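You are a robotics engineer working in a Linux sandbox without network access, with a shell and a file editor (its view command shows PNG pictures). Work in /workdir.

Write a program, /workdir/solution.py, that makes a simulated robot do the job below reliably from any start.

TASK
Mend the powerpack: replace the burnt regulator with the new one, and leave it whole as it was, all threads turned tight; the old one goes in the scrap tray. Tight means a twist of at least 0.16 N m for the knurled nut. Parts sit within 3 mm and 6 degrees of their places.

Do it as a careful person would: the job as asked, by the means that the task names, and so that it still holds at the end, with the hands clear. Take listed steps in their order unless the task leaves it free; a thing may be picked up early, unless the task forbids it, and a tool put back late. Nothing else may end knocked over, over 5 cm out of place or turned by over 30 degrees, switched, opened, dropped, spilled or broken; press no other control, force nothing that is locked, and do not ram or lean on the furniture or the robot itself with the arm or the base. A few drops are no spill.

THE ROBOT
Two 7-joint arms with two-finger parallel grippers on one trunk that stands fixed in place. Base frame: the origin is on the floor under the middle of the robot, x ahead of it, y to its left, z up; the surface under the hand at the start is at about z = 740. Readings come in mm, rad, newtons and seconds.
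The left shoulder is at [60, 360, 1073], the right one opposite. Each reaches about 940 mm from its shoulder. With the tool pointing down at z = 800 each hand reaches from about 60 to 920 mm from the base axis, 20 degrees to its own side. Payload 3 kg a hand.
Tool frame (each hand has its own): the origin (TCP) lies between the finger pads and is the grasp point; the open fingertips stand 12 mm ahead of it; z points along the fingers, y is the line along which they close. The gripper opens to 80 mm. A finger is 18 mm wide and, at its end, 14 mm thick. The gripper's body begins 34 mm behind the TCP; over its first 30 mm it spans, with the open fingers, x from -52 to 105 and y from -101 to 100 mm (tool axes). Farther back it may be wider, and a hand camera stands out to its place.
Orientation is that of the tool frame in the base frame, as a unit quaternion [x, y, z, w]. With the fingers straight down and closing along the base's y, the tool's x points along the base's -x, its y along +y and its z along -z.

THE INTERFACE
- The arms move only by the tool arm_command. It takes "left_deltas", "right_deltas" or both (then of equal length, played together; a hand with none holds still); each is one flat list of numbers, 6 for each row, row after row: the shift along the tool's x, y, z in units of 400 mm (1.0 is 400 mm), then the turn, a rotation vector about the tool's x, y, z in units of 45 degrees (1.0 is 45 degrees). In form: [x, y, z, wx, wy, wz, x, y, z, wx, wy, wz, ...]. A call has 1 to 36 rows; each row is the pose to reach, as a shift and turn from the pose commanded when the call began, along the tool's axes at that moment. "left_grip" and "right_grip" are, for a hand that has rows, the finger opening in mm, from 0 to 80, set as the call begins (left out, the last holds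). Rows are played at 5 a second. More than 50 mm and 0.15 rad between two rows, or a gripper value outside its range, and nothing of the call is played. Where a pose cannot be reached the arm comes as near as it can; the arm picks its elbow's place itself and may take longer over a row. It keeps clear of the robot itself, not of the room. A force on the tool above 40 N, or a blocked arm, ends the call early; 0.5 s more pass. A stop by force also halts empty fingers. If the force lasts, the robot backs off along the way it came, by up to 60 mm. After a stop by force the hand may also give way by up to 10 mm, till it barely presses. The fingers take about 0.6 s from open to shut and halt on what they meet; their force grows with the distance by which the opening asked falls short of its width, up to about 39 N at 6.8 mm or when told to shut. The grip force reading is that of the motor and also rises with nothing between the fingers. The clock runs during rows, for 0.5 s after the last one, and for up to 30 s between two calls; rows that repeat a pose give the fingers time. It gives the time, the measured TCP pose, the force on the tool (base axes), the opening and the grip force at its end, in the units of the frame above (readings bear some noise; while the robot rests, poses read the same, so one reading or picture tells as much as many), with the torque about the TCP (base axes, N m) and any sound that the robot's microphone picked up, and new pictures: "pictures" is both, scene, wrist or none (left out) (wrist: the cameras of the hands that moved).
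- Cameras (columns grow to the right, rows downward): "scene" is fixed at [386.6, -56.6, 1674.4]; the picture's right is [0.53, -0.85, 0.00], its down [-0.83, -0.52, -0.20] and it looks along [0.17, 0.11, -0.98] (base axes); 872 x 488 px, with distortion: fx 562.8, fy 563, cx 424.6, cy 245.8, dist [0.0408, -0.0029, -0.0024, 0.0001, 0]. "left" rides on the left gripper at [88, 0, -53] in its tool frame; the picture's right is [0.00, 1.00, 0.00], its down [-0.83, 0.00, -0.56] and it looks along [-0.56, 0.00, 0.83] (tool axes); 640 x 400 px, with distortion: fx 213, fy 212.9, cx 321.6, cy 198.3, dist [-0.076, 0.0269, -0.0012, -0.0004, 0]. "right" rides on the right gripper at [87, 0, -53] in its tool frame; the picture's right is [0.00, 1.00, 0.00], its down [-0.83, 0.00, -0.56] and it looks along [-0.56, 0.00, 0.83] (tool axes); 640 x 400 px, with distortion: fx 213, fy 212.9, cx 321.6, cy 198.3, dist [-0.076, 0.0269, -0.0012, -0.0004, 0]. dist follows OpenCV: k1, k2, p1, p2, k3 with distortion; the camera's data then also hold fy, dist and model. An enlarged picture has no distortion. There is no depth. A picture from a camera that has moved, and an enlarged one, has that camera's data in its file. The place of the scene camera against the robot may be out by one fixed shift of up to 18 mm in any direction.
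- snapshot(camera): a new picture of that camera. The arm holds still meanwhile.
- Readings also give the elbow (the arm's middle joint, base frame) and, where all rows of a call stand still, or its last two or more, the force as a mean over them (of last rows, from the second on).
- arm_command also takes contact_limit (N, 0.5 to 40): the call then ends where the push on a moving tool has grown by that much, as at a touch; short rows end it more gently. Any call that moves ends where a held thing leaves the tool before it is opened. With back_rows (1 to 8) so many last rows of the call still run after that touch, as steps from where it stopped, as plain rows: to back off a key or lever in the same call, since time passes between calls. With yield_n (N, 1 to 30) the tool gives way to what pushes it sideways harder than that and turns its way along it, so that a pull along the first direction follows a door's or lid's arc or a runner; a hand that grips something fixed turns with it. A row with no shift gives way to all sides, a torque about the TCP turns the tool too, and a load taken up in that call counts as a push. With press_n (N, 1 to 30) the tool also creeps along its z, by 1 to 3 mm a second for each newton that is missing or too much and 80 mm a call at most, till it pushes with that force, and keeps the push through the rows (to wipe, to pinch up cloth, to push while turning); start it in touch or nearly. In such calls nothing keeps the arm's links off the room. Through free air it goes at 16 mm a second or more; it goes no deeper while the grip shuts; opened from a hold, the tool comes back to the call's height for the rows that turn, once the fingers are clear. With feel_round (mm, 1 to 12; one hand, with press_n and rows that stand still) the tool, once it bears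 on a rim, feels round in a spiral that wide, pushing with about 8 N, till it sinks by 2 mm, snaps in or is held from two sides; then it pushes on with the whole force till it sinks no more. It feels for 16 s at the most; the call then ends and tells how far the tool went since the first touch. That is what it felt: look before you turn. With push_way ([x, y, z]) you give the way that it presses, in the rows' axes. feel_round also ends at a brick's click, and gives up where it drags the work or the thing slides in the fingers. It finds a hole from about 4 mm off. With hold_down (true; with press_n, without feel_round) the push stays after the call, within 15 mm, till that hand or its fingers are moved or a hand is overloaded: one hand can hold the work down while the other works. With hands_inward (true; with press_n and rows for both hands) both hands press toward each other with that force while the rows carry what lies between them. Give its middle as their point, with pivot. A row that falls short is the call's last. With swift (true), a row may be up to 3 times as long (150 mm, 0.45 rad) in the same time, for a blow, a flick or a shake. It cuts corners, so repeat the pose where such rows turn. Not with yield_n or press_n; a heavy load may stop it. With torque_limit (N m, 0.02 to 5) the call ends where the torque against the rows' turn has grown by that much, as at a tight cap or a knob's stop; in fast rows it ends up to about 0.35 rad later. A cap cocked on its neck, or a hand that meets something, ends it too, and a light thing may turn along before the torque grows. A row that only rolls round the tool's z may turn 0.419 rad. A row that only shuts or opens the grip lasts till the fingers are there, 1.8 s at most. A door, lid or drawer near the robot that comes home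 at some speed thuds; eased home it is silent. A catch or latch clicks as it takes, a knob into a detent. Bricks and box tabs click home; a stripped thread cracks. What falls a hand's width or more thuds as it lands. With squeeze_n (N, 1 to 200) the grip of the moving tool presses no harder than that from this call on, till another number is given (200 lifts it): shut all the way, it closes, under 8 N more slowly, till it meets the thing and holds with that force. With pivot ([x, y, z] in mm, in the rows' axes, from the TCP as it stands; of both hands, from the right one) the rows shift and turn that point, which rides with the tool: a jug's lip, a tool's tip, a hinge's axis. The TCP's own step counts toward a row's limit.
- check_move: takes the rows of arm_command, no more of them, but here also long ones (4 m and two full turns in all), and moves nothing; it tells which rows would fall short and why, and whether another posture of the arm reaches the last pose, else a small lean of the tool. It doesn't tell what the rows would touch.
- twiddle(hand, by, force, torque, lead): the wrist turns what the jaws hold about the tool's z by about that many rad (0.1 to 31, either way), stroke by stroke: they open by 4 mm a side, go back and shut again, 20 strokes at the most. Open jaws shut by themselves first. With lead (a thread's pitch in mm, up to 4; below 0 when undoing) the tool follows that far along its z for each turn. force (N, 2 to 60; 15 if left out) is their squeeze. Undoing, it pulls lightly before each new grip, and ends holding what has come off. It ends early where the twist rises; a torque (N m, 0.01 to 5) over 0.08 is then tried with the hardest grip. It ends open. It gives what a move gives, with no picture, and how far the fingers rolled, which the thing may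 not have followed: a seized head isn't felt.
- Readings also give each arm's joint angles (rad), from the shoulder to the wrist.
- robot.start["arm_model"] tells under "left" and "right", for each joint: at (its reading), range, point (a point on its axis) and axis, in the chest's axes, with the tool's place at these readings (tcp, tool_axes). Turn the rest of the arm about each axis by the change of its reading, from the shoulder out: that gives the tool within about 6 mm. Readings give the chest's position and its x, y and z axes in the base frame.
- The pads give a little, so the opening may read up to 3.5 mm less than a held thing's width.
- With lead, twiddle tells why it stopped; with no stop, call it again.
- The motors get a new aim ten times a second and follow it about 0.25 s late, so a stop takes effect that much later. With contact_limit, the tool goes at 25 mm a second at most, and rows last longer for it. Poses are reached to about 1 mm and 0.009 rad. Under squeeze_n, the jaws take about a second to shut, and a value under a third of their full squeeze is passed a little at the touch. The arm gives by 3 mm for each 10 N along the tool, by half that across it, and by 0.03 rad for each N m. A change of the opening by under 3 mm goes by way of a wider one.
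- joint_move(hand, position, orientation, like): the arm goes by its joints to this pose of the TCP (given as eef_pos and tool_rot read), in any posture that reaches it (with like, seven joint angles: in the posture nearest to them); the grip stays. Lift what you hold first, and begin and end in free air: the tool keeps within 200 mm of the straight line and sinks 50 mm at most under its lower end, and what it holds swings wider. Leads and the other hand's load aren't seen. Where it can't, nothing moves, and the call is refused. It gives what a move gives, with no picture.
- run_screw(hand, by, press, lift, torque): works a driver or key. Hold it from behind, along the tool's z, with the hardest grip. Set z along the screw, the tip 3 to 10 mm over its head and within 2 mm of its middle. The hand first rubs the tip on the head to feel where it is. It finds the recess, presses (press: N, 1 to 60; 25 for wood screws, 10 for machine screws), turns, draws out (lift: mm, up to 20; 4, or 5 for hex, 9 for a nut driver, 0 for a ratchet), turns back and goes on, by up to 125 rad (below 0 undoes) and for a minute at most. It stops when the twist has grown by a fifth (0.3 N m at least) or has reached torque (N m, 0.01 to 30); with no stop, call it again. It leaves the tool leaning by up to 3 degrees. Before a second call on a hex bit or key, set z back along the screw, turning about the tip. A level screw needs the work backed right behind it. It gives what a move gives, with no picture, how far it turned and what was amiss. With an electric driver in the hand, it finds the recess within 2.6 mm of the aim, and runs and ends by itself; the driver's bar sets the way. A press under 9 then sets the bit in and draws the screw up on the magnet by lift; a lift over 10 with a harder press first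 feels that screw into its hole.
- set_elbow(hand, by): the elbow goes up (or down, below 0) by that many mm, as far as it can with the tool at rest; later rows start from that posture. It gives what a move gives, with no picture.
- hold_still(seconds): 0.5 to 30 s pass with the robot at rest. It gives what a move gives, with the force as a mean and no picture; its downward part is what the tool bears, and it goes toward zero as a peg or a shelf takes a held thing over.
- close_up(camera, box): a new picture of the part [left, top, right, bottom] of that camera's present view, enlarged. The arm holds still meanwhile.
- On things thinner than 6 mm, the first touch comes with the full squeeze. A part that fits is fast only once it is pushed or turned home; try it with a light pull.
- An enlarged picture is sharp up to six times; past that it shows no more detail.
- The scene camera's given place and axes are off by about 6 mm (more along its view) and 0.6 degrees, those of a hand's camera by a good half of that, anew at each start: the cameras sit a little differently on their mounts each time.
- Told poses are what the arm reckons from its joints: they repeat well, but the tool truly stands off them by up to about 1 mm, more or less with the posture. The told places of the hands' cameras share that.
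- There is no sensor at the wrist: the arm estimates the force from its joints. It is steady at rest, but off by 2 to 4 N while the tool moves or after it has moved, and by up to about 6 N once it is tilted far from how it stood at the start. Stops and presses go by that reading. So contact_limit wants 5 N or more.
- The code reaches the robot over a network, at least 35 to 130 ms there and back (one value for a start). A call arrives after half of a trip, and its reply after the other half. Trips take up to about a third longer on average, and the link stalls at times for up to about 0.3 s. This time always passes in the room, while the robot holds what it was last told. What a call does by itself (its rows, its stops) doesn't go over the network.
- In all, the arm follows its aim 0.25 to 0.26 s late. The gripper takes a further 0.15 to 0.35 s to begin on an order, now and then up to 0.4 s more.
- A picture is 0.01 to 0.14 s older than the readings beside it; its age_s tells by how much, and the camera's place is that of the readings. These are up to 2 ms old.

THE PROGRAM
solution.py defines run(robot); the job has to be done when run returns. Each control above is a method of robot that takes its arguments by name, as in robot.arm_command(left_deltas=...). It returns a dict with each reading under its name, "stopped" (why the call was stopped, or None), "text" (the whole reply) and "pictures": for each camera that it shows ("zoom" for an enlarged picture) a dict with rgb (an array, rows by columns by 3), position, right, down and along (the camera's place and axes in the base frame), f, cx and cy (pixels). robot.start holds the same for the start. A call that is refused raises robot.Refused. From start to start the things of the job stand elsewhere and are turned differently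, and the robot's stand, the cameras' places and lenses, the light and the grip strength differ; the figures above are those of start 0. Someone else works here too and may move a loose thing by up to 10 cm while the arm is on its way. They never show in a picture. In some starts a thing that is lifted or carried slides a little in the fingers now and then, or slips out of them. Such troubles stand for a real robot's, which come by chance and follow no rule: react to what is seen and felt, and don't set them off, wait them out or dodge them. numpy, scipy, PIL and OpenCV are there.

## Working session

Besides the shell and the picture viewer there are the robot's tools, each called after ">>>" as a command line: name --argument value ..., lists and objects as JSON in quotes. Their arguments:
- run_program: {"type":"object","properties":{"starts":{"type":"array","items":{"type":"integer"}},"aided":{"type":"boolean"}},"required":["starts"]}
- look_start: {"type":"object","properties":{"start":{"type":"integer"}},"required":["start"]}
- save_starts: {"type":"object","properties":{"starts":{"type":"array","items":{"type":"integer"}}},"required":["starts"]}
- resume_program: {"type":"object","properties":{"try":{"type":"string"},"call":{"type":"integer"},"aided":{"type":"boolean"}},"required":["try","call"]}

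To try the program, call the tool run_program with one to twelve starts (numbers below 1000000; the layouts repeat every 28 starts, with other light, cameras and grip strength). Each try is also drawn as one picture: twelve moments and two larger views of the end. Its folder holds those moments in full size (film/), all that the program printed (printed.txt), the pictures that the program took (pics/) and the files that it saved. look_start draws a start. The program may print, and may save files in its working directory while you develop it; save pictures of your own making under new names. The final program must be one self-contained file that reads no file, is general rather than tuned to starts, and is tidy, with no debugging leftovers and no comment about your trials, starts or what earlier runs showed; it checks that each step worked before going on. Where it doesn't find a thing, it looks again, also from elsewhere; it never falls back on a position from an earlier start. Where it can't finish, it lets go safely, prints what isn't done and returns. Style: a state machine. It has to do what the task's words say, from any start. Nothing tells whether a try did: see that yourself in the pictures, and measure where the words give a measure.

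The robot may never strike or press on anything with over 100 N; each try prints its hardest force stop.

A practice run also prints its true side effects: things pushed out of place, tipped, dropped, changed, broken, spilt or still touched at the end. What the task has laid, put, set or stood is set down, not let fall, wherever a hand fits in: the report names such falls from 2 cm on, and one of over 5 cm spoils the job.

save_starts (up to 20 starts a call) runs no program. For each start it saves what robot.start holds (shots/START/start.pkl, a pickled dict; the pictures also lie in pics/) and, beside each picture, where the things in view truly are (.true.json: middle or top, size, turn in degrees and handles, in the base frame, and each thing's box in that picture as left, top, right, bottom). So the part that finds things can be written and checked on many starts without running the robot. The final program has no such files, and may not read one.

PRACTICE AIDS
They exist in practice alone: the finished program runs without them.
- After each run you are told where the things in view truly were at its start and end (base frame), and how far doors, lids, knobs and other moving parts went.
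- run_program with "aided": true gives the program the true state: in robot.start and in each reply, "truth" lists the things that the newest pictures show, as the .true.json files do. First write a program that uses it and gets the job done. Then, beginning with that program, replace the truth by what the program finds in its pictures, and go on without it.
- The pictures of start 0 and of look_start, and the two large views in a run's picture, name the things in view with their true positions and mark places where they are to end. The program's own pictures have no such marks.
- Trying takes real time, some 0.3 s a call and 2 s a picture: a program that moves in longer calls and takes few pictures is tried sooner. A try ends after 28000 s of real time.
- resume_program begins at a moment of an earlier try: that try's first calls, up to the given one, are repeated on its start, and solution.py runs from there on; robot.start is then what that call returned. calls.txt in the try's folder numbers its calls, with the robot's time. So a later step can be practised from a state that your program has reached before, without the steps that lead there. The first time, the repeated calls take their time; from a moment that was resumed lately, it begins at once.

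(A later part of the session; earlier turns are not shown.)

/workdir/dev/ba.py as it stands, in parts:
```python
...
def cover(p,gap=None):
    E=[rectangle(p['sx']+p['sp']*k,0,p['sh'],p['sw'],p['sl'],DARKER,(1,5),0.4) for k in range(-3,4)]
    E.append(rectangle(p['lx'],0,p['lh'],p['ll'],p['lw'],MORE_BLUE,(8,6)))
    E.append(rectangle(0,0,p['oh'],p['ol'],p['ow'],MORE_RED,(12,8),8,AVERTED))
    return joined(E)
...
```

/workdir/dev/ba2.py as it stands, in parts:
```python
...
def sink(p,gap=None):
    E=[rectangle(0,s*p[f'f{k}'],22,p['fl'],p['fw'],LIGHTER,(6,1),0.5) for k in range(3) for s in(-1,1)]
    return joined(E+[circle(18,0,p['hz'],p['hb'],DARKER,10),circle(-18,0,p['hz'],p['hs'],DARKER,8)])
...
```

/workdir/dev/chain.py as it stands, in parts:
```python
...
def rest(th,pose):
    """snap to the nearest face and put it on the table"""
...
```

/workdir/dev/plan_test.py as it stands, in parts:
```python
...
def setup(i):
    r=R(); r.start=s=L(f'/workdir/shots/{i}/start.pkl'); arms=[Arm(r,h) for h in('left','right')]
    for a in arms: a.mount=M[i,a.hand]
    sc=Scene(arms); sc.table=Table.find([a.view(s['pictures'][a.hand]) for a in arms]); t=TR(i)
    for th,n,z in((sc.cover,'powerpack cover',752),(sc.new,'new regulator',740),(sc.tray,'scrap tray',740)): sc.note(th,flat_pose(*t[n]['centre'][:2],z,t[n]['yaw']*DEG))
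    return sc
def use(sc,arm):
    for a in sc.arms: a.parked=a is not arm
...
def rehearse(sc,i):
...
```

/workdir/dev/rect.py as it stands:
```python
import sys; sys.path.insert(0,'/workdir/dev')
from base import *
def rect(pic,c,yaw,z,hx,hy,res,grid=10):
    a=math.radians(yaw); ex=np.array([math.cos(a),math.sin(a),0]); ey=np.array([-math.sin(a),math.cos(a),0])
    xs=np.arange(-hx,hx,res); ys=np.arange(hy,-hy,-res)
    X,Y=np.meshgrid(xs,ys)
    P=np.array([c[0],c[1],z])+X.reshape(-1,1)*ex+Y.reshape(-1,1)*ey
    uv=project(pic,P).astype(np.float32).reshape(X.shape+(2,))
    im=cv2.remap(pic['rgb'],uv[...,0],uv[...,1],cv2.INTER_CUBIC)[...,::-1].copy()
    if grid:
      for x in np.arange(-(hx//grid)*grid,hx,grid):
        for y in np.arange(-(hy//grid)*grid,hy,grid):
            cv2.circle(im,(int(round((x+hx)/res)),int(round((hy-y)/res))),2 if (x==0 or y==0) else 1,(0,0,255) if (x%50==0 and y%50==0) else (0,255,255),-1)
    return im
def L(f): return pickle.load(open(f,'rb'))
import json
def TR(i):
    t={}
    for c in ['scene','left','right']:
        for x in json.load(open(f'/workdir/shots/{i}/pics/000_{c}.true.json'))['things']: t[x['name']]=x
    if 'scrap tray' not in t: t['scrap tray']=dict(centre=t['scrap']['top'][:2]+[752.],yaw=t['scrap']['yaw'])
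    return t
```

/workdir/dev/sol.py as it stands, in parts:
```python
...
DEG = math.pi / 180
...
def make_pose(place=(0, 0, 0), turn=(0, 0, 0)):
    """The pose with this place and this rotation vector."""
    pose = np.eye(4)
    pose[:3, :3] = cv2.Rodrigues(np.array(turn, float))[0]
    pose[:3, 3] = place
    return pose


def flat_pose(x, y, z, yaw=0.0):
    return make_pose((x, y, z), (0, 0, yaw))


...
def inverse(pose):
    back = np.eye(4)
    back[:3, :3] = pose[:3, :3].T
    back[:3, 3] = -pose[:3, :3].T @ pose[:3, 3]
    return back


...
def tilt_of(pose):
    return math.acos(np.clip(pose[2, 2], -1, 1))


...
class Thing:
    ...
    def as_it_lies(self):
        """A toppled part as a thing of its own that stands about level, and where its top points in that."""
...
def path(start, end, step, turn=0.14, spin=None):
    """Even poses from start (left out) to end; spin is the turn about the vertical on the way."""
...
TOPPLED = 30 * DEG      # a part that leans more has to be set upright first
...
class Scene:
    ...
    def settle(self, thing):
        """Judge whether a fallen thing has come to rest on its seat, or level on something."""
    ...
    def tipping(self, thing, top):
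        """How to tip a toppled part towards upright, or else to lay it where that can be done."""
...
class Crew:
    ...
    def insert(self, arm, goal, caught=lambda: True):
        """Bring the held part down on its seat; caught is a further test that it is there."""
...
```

```bash
cd /workdir && cat > /tmp/h.py <<'E'
import sys; sys.path.insert(0,'/workdir/dev')
import sol
from plan_test import *
from chain import rest
for H in(2000,790,770,750):
    sol.HANDY=H
    sc=setup(18); o,ex=rehearse(sc,18); print(H,o); print('   ',[(t.name[:4],T[:2,3].round().tolist(),round(min(np.hypot(*(T[:2,3]-a.shoulder[:2])) for a in sc.arms))) for t,T,c in ex[3:]])
    sc=setup(6); sc.nut.seated=sc.cover.seated=sc.sink.seated=sc.old.seated=False
    sc.nut.pose=flat_pose(753,177,740,0); sc.cover.pose=flat_pose(515,-129,740,-50*DEG); sc.sink.pose=flat_pose(765,-106,740,-126*DEG)
    use(sc,sc.arms[0])
    for sg in(1,-1):
        th=sc.old; th.pose=rest(th,flat_pose(560,42,740,45*DEG)@make_pose(turn=(sg*math.pi/2,0,0))); th.fallen=True; log=[]
        for _ in range(5):
            if tilt_of(th.pose)<TOPPLED: break
            lying,top=th.as_it_lies(); sc.settle(lying)
            try: p=sc.tipping(lying,top)
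            except Setback as e: log.append(str(e)); break
            th.pose=rest(th,p.goal@inverse(lying.pose)@th.pose); use(sc,p.grasp.arm)
            log.append((p.grasp.arm.hand[0],'relay' if p.relay else round(tilt_of(p.goal)/DEG),round(p.cost),p.goal[:2,3].round().tolist(),round(min(np.hypot(*(p.goal[:2,3]-a.shoulder[:2])) for a in sc.arms)),round(tilt_of(th.pose)/DEG)))
        print('   tip',sg,log)
E
python3 /tmp/h.py
```

```text
2000 18 h16 nut r 105 | knur r-45:3 | cove r0:19[w13] | heat r0:6[w13] | burn r0:4[w13] | new r0s-15:21[w13] | heat r0:3[w13] | cove r0:7[w13] | knur r-45:0 1s
    [('knur', [588.0, -19.0], 628), ('cove', [803.0, -30.0], 812), ('heat', [486.0, -53.0], 525), ('burn', [682.0, 66.0], 688)]
   tip 1 [('l', 50, 47, [804.0, 238.0], 754, 0)]
   tip -1 [('r', 65, 25, [828.0, -33.0], 834, 0)]
790 18 h16 nut r 105 | knur r-45:3 | cove r0:19[w13] | heat r0:6[w13] | burn r0:4[w13] | new r0s-15:21[w13] | heat r0:3[w13] | cove r0:6[w13] | knur r-45:0 1s
    [('knur', [588.0, -19.0], 628), ('cove', [791.0, -41.0], 797), ('heat', [486.0, -53.0], 525), ('burn', [682.0, 66.0], 688)]
   tip 1 [('l', 50, 47, [804.0, 238.0], 754, 0)]
   tip -1 [('l', 60, 26, [804.0, 238.0], 754, 0)]
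770 18 h16 nut r 105 | knur r-45:3 | cove r0:24[w13] | heat r0:6[w13] | burn r0:4[w13] | new r0s-15:21[w13] | heat r0:3[w13] | cove r0:6[w13] | knur r-45:0 1s
    [('knur', [588.0, -19.0], 628), ('cove', [791.0, -41.0], 797), ('heat', [486.0, -53.0], 525), ('burn', [682.0, 66.0], 688)]
   tip 1 [('l', 50, 47, [804.0, 238.0], 754, 0)]
   tip -1 [('l', 60, 26, [804.0, 238.0], 754, 0)]
750 18 h16 nut r 105 | knur r-45:3 | cove l-90p-10:29 | heat r0:9[w13] | burn r0:4[w13] | new ~r180:20 r0:3[w13] | heat r0:3[w13] | cove l-90p-10:17 | knur r-45:3 1s
    [('knur', [599.0, -30.0], 631), ('cove', [813.0, 230.0], 764), ('heat', [486.0, -53.0], 525), ('burn', [682.0, 66.0], 688), ('new ', [565.0, 26.0], 605)]
   tip 1 [('l', 50, 47, [804.0, 238.0], 754, 0)]
   tip -1 [('l', 60, 27, [804.0, 238.0], 754, 0)]
```

```bash
cd /workdir && grep -n "HANDY" dev/src/*.py && ls dev && diff -r dev/src dev/src_049
```

```text
dev/src/50_plan.py:11:HANDY = 750.0           # how far from a shoulder a thing is easily taken
dev/src/50_plan.py:178:        costs += (np.maximum(far - HANDY, 0) / 12) ** 2
audit.py
ba.py
ba1.pkl
ba2.py
ba3.py
base.py
base_test.py
build.py
cal1.py
calshow.py
cand_049.py
chain.py
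col.py
colstat.py
drops.py
ex_test.py
final_043.py
hemmed.py
hold_test.py
holds.py
hook.py
joints.py
kin_test.py
ld_test.py
lean.py
m1.py
m2.py
mont.py
mounts.pkl
moved.py
nutlog.py
plan_all.py
plan_noise.py
plan_test.py
pull_stat.py
rec_test.py
rect.py
relstat.py
show.py
showhand.py
showld.py
sol.py
src
src_021
src_033
src_035
src_035pre
src_037
src_041
src_043
src_049
stuck.py
stuck2.py
stuck3.py
sub.py
sum.py
t.py
t2.py
tab.py
tight_stat.py
tips.py
torque.py
zstat.py
zstat2.py
diff -r dev/src/40_arm.py dev/src_049/40_arm.py
11c11
< MOST_ACROSS = 51 * DEG      # how far an arm readily reaches across the trunk
---
> MOST_ACROSS = 51 * DEG      # how far an arm reaches across the trunk
136,138c136,137
<         own_side = self.side * tools[..., 1, 3] > -25
<         cost += np.where(np.arctan2(-self.side * y, x) < MOST_ACROSS, 0, np.where(own_side, 40, np.inf))
<         return np.where((reach < WRIST_LIMIT) & (spare > 0.25), cost, np.inf)
---
>         across = np.arctan2(-self.side * y, x)
>         return np.where((reach < WRIST_LIMIT) & (spare > 0.25) & (across < MOST_ACROSS), cost, np.inf)
diff -r dev/src/50_plan.py dev/src_049/50_plan.py
11d10
< HANDY = 750.0           # how far from a shoulder a thing is easily taken
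177,178d175
<         far = np.min([np.linalg.norm(poses[:, :2, 3] - arm.shoulder[:2], axis=1) for arm in self.arms], 0)
<         costs += (np.maximum(far - HANDY, 0) / 12) ** 2
diff -r dev/src/60_crew.py dev/src_049/60_crew.py
8,9c8
< HAND_ROOM = 30.0            # what a hand on its way is to keep off the wall
< ELBOW_ROOM = 200.0          # and what its elbow is
---
> ELBOW_ROOM = 200.0          # what the elbow is to keep off the wall
51,52c50,52
<         reach, poses = max(arm.posture(start)[0], arm.posture(goal)[0], WRIST_EASY), [arm.aim]
<         for pose in [start] + path(start, goal, 30, spin=arm.spin_between(start, goal)):
---
>         keep, poses = min(table.to_wall(np.vstack([arm.bulk(start), arm.bulk(goal)])).min(), 25), [arm.aim]
>         reach = max(arm.posture(start)[0], arm.posture(goal)[0], WRIST_EASY)
>         for pose in path(start, goal, 30, spin=arm.spin_between(start, goal)):
54,55c54,55
<             poses += path(poses[-1], table.off_wall(pose, arm.bulk(pose), HAND_ROOM), 45, 0.145)
<         poses = poses[1:] + path(poses[-1], self.above(arm, goal), 10)
---
>             poses += path(poses[-1], table.off_wall(pose, arm.bulk(pose), keep), 45, 0.145)
>         del poses[0]
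```

```bash
cd /workdir && sed -i 's/^HANDY = 750.0 /HANDY = 770.0 /' dev/src/50_plan.py && python3 dev/build.py && awk 'length>118' dev/sol.py; wc -l dev/sol.py; cat dev/src/50_plan.py
```

```text
2041 dev/sol.py


# ---------------------------------------------------------------- planning

RELAY_COST = 12.0       # what it is worth to spare laying a thing down on its way
BRUSH_COST = 100.0      # and to spare a grasp in which a finger may brush something
TOPPLED = 30 * DEG      # a part that leans more has to be set upright first
MOST_LEAN = 51 * DEG    # of a hand that does so
WIDEST = 80             # opening of the fingers
NUT_OPENING = 32        # narrow enough for the fingers to pass the cover's vent
HANDY = 770.0           # how far from a shoulder a thing is easily taken
LONGEST_SHIFT = 42.0    # how far the pack may be moved to make room for the hand


@dataclass
class Grasp:
    arm: Arm
    hold: np.ndarray    # the tool's pose in the thing's frame, once the fingers are shut
    width: float        # of the thing between the shut fingers
    opening: int = NUT_OPENING
    skew: float = 0.0   # how far the fingers turn the thing as they shut
    lean: float = 0.0   # how far the tool leans about the line that they shut along
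    cost: float = 0.0

    @property
    def openings(self):
        """The fingers need room both where they come down and where they shut."""
        return self.opening, round(self.width)

    def tool(self, pose):
        """Where the open hand goes to take a thing at this pose."""
        return spun(pose @ self.hold, self.skew)


@dataclass
class Plan:
    grasp: Grasp = None
    goal: np.ndarray = None
    cost: float = math.inf
    relay: bool = False


@dataclass
class Strokes:
    arm: Arm = None
    first: float = 0.0  # the tool's heading where an undoing stroke begins
    last: float = 0.0   # and where it ends
    cost: float = math.inf


def is_upright(grasp):
    """Whether a grasp leans little enough for work on the pack."""
    return abs(grasp.lean) < 11 * DEG


class Scene:
    """What is known of the table and its things, and how the arms can get at them."""

    def __init__(self, arms):
        self.arms, self.table = arms, None
        self.base, self.cover, self.nut = make_base(), make_cover(), make_nut()
        self.sink, self.tray = make_sink(), make_tray()
        self.old = make_regulator("burnt regulator", BROWN, LIGHTER, DARKER, DARKER)
        self.new = make_regulator("new regulator", BLUE, MORE_RED, -MORE_BLUE, BLUER)
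        self.things = [self.base, self.old, self.new, self.sink, self.cover, self.nut, self.tray]
        for thing in (self.old, self.sink, self.cover, self.nut):
            thing.seated = True
        self.undone = 0.0       # the turns by which the nut is undone
        self.tried = []         # the held thing, wherever it could not be set down

    def seat_of(self, thing):
        raised = PITCH * np.clip(self.undone, 0, THREAD_TURNS) if thing is self.nut else 0
        return shifted(self.base.pose @ make_pose(thing.seat), UP * raised)

    def anchor(self):
        """The part that shows where the pack stands."""
        return self.cover if self.cover.seated else self.base

    def grip_of_pack(self):
        """What the pack is carried by: its nut or, when open, the transformer on its base."""
        return self.nut if self.nut.seated else self.base

    def note(self, thing, pose):
        """Keep where a thing is; the pack stands level on the table and takes its seated parts along."""
        thing.pose, thing.lost = pose, False
        if thing is self.anchor():
            self.base.pose, self.base.lost = levelled(pose, TABLE_Z), False
            for part in self.things:
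                if part.seated:
                    part.pose, part.lost = self.seat_of(part), False

    def others(self, thing):
        """The things to keep clear of, each where it was last seen, unless it has fallen since."""
        return [other for other in self.things
                if other.name != thing.name and other.pose is not None and not (other.lost and other.fallen)]

    def heights(self, thing):
        """Over the table, the heights at which a thing's foot may be."""
        if thing.seated:
            return [thing.seat[2]]
        return [0, thing.seat[2], thing.seat[2] + thing.entry] if thing.fallen else [0]

    def on_seat(self, thing):
        miss = offset(self.seat_of(thing), thing.pose)
        return np.linalg.norm(miss[:3]) < 2.5 and np.linalg.norm(miss[3:]) < 4 * DEG

    def in_tray(self, thing):
        corners = carry(inverse(self.tray.pose) @ thing.pose, thing.corners())
        return bool(np.all(np.abs(corners[:, :2]) < (66, 51)) and corners[:, 2].min() < 14)

    def on_table(self, thing):
        return not thing.fallen and thing.pose[2, 3] < TABLE_Z + 3

    def settle(self, thing):
        """Judge whether a fallen thing has come to rest on its seat, or level on something."""
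        if thing is self.nut and apart(thing.pose, self.seat_of(thing)) < 8:
            raised = thing.pose[2, 3] - TABLE_Z - thing.seat[2]
            self.undone = float(np.clip(raised / PITCH, 0, THREAD_TURNS))
            thing.seated, thing.fallen = True, False
        elif thing.seat and self.on_seat(thing):
            thing.seated, thing.fallen = True, False
        elif tilt_of(thing.pose) < (8 if thing.round else 3) * DEG:
            underside, floor = carry(thing.pose, thing.underside() * 0.7), TABLE_Z
            for other in self.others(thing):
                x, y, _ = carry(inverse(other.pose), underside).T
                for at_x, at_y, length, width, top in other.blocks:
                    if np.any((np.abs(x - at_x) < length / 2) & (np.abs(y - at_y) < width / 2)):
                        floor = max(floor, other.pose[2, 3] + top)
            if abs(thing.pose[2, 3] - floor) < 6:
                yaw = yaw_of(self.base.pose if thing.round else thing.pose)
                thing.pose, thing.fallen = flat_pose(*thing.pose[:2, 3], floor, yaw), False

    def wall_cost(self, points):
        wall = self.table.to_wall(points).min()
        return math.inf if wall < 4 else (max(18 - wall, 0) / 3) ** 2

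    def tightness(self, points, thing):
        """A cost that grows as the points near the wall or other things, and is infinite if they touch."""
        gap = min(room(points, self.others(thing)), HEIGHT_WORTH * (points[:, 2].min() - TABLE_Z))
        return math.inf if gap < 0 else self.wall_cost(points) + max(6 - gap, 0) + BRUSH_COST * (gap < 1.5)

    def effort(self, arm, tool, openings, thing):
        """The cost of a tool pose for the arm, and for the hand at the worst of these openings."""
        strain = float(arm.strain(tool))
        if strain == math.inf:
            return strain
        return strain + max(self.tightness(arm.hull(tool, opening), thing) for opening in openings)

    @lru_cache
    def grasps(self, thing):
        """Ways to hold a thing from above: turned, skewed to its sides or leaning."""
        x, z, length, width = thing.handle
        own = replace(thing, pose=np.eye(4))
        turns, skews = (range(0, 360, 15), [0]) if thing.round else (range(0, 360, 90), range(-30, 31, 15))
        found = []
        for turn, skew, lean in product(turns, skews, (0, -10, 10, -20, 20, -30, 30)):
            dip = 9 * math.sin(abs(lean) * DEG) - 12 * (1 - math.cos(lean * DEG))
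            hold = tool_down((x, 0, z + dip), turn * DEG) @ make_pose(turn=(0, lean * DEG, 0))
            lengthwise = turn % 180 == 90 and not thing.round
            between, beside = (length, width) if lengthwise else (width, length)
            opening = round(between * math.cos(skew * DEG) + beside * math.sin(abs(skew) * DEG) + 9)
            cost = 0.4 * abs(lean) + abs(skew) + 7 * lengthwise + (turn != 0) * abs(x) / 25
            found += [Grasp(arm, hold, between, opening, skew * DEG, lean * DEG, cost) for arm in self.arms
                      if room(arm.hull(spun(hold, skew * DEG), opening), [own]) > 1.5]
        return found

    def table_spots(self, thing, reserved=()):
        """Poses on the table for a thing, with costs that keep it handy and out of the way."""
        places = self.table.grid(16).reshape(-1, 3)
        yaws = yaw_of(thing.pose) + np.arange(0, 360, 15) * DEG
        poses = poses_at(places, [flat_pose(0, 0, 0, yaw) for yaw in yaws])
        length, width, height = thing.size
        points = carry_all(poses, box_points(spaced(length / 2, 30), spaced(width / 2, 30), [0]))
        rim = self.table.to_rim(points).min(1)
        costs = np.where(rim > 25, (np.maximum(70 - rim, 0) / 20) ** 2, np.inf)
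        costs += (np.maximum(125 - self.table.to_wall(poses[:, :3, 3]), 0) / 20) ** 2
        far = np.min([np.linalg.norm(poses[:, :2, 3] - arm.shoulder[:2], axis=1) for arm in self.arms], 0)
        costs += (np.maximum(far - HANDY, 0) / 12) ** 2
        costs += np.linalg.norm(poses[:, :2, 3] - thing.pose[:2, 3], axis=1) / 100
        for other in (*self.others(thing), *self.tried, *reserved):
            if not other.seated:
                gap = room(points, [replace(other, blocks=[(0, 0, *other.size)])])
                wanted = 85 if (height > 50) != (other.size[2] > 50) else 50
                costs += np.where(gap > 18, (np.maximum(wanted - gap, 0) / 15) ** 2, np.inf)
        return poses[np.isfinite(costs)], costs[np.isfinite(costs)]

    def nut_spots(self, nut):
        """Table spots that leave the best one to the cover, which is harder to place."""
        plan = self.plan(self.cover, self.table_spots(self.cover), is_upright)
        return self.table_spots(nut, [replace(self.cover, pose=plan.goal, seated=False)])

    def tray_spots(self, thing):
        """Poses in the tray, level or tipped towards a shoulder so that a hand reaches further."""
        places = carry(self.tray.pose, box_points(spaced(36, 9), spaced(21, 7), [4]))
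        poses, costs = [], []
        for arm, lean in [(self.arms[0], 0), *product(self.arms, (8, 16, 24))]:
            axis = np.cross(UP, arm.shoulder - self.tray.pose[:3, 3])
            tipped = make_pose(turn=axis / np.linalg.norm(axis) * lean * DEG)
            some = poses_at(places, [tipped @ spun(self.tray.pose, turn * DEG) for turn in range(0, 360, 15)])
            corners = carry(inverse(self.tray.pose), carry_all(some, thing.corners()))
            some[:, 2, 3] += 4 - corners[..., 2].min(1)
            spare = np.min((62, 47) - np.abs(corners[..., :2]), (1, 2))
            poses.append(some[spare > 7])
            costs.append(0.15 * lean + (np.maximum(28 - spare[spare > 7], 0) / 10) ** 2)
        return np.vstack(poses), np.concatenate(costs)

    def seat_spots(self, thing):
        turns = range(0, 360, 15) if thing.round else [0]
        return np.array([spun(self.seat_of(thing), turn * DEG) for turn in turns]), np.zeros(len(turns))

    def takes(self, thing):
        """The grasps that can take a thing where it lies, with what that costs."""
        grasps = [replace(grasp, cost=grasp.cost + 3 * grasp.arm.parked
                          + self.effort(grasp.arm, grasp.tool(thing.pose), grasp.openings, thing))
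                  for grasp in self.grasps(thing) if not (thing.seated and grasp.skew)]
        return [grasp for grasp in grasps if grasp.cost < math.inf]

    def cheapest(self, thing, grasps, goals, costs, extra=lambda k: 0):
        """The best pair of a grasp and a goal; extra gives a further cost of the k-th goal."""
        best = Plan()
        for grasp in sorted(grasps, key=lambda grasp: grasp.cost):
            if grasp.cost + costs.min(initial=np.inf) >= best.cost:
                break
            tools = goals @ grasp.hold
            totals = grasp.cost + costs + grasp.arm.strain(tools)
            for k in np.argsort(totals)[:400]:
                if totals[k] >= best.cost:
                    break
                total = totals[k] + self.tightness(grasp.arm.hull(tools[k], grasp.width + 9), thing)
                if total < best.cost and total + extra(k) < best.cost:
                    best = Plan(grasp, goals[k], total + extra(k))
        return best

    def resting_place(self, arm, spots):
        """The best of the spots for what the arm holds."""
        grasp = Grasp(arm, inverse(arm.held), arm.width)
        goal = self.cheapest(arm.load, [grasp], *spots).goal
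        if goal is None:
            raise Setback(f"there is no place for the {arm.load.name}")
        return goal

    def relay(self, thing, takes, seconds):
        """How to lay a thing down where one of the second grasps can take it up again."""
        stops, costs = self.table_spots(thing)
        onward = np.array([grasp.cost + grasp.arm.strain(stops @ grasp.hold) for grasp in seconds])

        @lru_cache(None)
        def cramped(k):
            grasp = seconds[np.argmin(onward[:, k])]
            return self.tightness(grasp.arm.hull(stops[k] @ grasp.hold, grasp.opening), thing)

        costs += onward.min(0, initial=np.inf) + RELAY_COST
        return replace(self.cheapest(thing, takes, stops, costs, cramped), relay=True)

    def plan(self, thing, spots, suits):
        """How to bring a thing to one of the spots by a grasp that suits, or else to a handier place."""
        takes = [grasp for grasp in self.takes(thing) if is_upright(grasp) or not thing.seated]
        best = self.cheapest(thing, filter(suits, takes), *spots)
        if best.cost >= RELAY_COST:
            seconds = [replace(grasp, cost=self.cheapest(thing, [grasp], *spots).cost)
                       for grasp in self.grasps(thing) if is_upright(grasp) and not grasp.skew and suits(grasp)]
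            best = min(best, self.relay(thing, takes, seconds), key=lambda plan: plan.cost)
        if best.grasp is None:
            raise Setback(f"no hand can move the {thing.name} from where it lies")
        return best

    @staticmethod
    def tips(thing, top, grasps):
        """Grasps, each with a turn, that tip a toppled part whose top points that way towards upright."""
        ways = []
        for grasp, angle in product((grasp for grasp in grasps if not grasp.skew), np.arange(-80, 81, 5) * DEG):
            turn = make_pose(turn=grasp.hold[:3, 1] * angle)
            turn = shifted(turn, UP * (1 - carry(turn, thing.edges.at)[:, 2].min()))
            # Once past its balance it falls the rest of the way, and most easily about its longest side.
            left = math.acos(np.clip(turn[2, :3] @ top, -1, 1))
            balance = math.atan2(sum(thing.size[:2]) - grasp.width, thing.size[2])
            gains = left < 25 * DEG or (abs(angle) > balance + 4 * DEG and math.cos(left) > top[2] + 0.2)
            hand = grasp.arm.hull(grasp.hold, grasp.opening)
            if (gains and abs(grasp.lean + angle) < MOST_LEAN
                    and hand[:, 2].min() > 0 and carry(turn, hand)[:, 2].min() > 1):
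                ways.append((replace(grasp, cost=grasp.cost + 2 * max(left / DEG, 25) - grasp.width), turn))
        return sorted(ways, key=lambda way: way[0].cost)

    def tipping(self, thing, top):
        """How to tip a toppled part towards upright, or else to lay it where that can be done."""
        takes, (spots, costs), best = self.takes(thing), self.table_spots(thing), Plan()
        for grasp, turn in self.tips(thing, top, takes):
            if grasp.cost + costs.min(initial=np.inf) < best.cost:
                best = min(best, self.cheapest(thing, [grasp], spots @ turn, costs), key=lambda plan: plan.cost)
        if best.grasp is None:
            best = self.relay(thing, takes, [grasp for grasp, _ in self.tips(thing, top, self.grasps(thing))])
        if best.grasp is None:
            raise Setback(f"no hand can turn the {thing.name} over where it lies")
        return best

    def strokes(self):
        """The best way to turn the nut."""
        place = carry(self.seat_of(self.nut), (0, 0, self.nut.handle[1]))
        best = Strokes()
        for arm in self.arms:
            x, y, _ = arm.shoulder - place
            yaws = math.atan2(y, x) + np.arange(*arm.rolls, 5 * DEG)
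            costs = [self.effort(arm, tool_down(place, yaw), [NUT_OPENING], self.nut) for yaw in yaws]
            for first, steps in product(range(len(yaws)), range(6, 32)):
                cost = max(costs[first:first + steps + 1]) + 200 / steps + 2 * arm.parked
                if first + steps < len(yaws) and cost < best.cost:
                    best = Strokes(arm, yaws[first], yaws[first + steps], cost)
        return best

    def handiness(self):
        """What the hardest work on the pack costs where it stands: the regulator and the nut."""
        swap = min(grasp.arm.strain(tool) + self.wall_cost(grasp.arm.hull(tool, grasp.opening))
                   for grasp in self.grasps(self.old) if grasp.cost < 2
                   for tool in [grasp.tool(self.seat_of(self.old))])
        return swap + self.strokes().cost

    def best_place(self, places, cost, most):
        """Of these poses of the pack, each with a price, the best one that it can be moved to; or None."""
        anchor, now, best = self.anchor(), self.base.pose, None
        stood, loose = anchor.pose, [thing for thing in self.others(self.base) if not thing.seated]
        for pose, price in places:
            way = carry_all(np.array(path(now, pose, 15)), self.base.underside())
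            gaps = room(way, loose)
            if price < most and gaps.min() > 1 and gaps[-1] > 8 and self.table.to_rim(way[-1]).min() > 8:
                self.note(anchor, pose @ inverse(now) @ stood)
                total = price + cost()
                if total < most:
                    most, best = total, pose
        self.note(anchor, stood)
        return best

    def roomier_place(self, home):
        """A pose of the pack near its home that lets the hands in, or None if it stands well enough."""
        most, off_wall = self.handiness() - 8, yaw_of(self.table.pose) - math.pi / 2
        places = [(shifted(spun(home, spin * DEG), heading(off_wall + turn * DEG) * by), (by + abs(spin)) / 10)
                  for turn, by, spin in product(range(-75, 76, 25), (14, 28, LONGEST_SHIFT), (0, -15, 15))]
        return self.best_place(places, self.handiness, most) if most >= 16 else None

    def place_off(self, part):
        """A pose of the pack that lets a hand get at a part beside it."""
        def cost():
            takes = self.takes(part)
            return min(grasp.cost for grasp in takes) + self.handiness() if takes else math.inf

        places = [(shifted(self.base.pose, heading(turn * DEG) * by), by / 4)
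                  for by, turn in product(range(30, 181, 30), range(0, 360, 20))]
        goal = self.best_place(places, cost, math.inf)
        if goal is None:
            raise Setback(f"no room can be made round the {part.name}")
        return goal

    def pack_grasp(self, goal):
        """The grasp by which the pack is best moved to this pose."""
        grip = self.grip_of_pack()

        def cost(grasp):
            tool = goal @ inverse(self.base.pose) @ grip.pose @ grasp.hold
            return grasp.cost + grasp.arm.strain(tool) + self.wall_cost(grasp.arm.hull(tool, grasp.opening))

        grasp = min((grasp for grasp in self.takes(grip) if not grasp.skew), key=cost, default=None)
        if grasp is None or cost(grasp) == math.inf:
            raise Setback("no hand can move the pack from where it stands")
        return grasp

    def lookout(self, arm, along):
        """A tool pose high over the table, that share of the way from its middle to its end."""
        place = carry(self.table.pose, (along * self.table.half[0], -80, 240))
        x, y, _ = arm.shoulder - place
        return arm.drawn_in(tool_down(place, math.atan2(y, x)), WRIST_EASY - 30)

    def vantage(self, thing):
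        """An arm and its tool pose for a close and clear view of the thing."""
        middle = carry(thing.pose, thing.middle)

        def cost(view):
            arm, tool = view
            sight = np.linspace(middle, (tool @ arm.mount)[:3, 3], 12)[1:]
            return (arm.strain(tool) + 3 * arm.parked + max(15 - room(sight, self.others(thing)), 0)
                    + math.dist(tool[:2, 3], middle[:2]) / 5)

        views = [(arm, self.table.off_wall(tool, arm.hull(tool, WIDEST), 18))
                 for arm in self.arms for turn in range(0, 360, 20)
                 for tool in [arm.drawn_in(tool_down(middle + UP * 95, turn * DEG), WRIST_EASY)]]
        view = min(views, key=cost)
        if cost(view) == math.inf:
            raise Setback(f"the {thing.name} lies out of reach")
        return view
```

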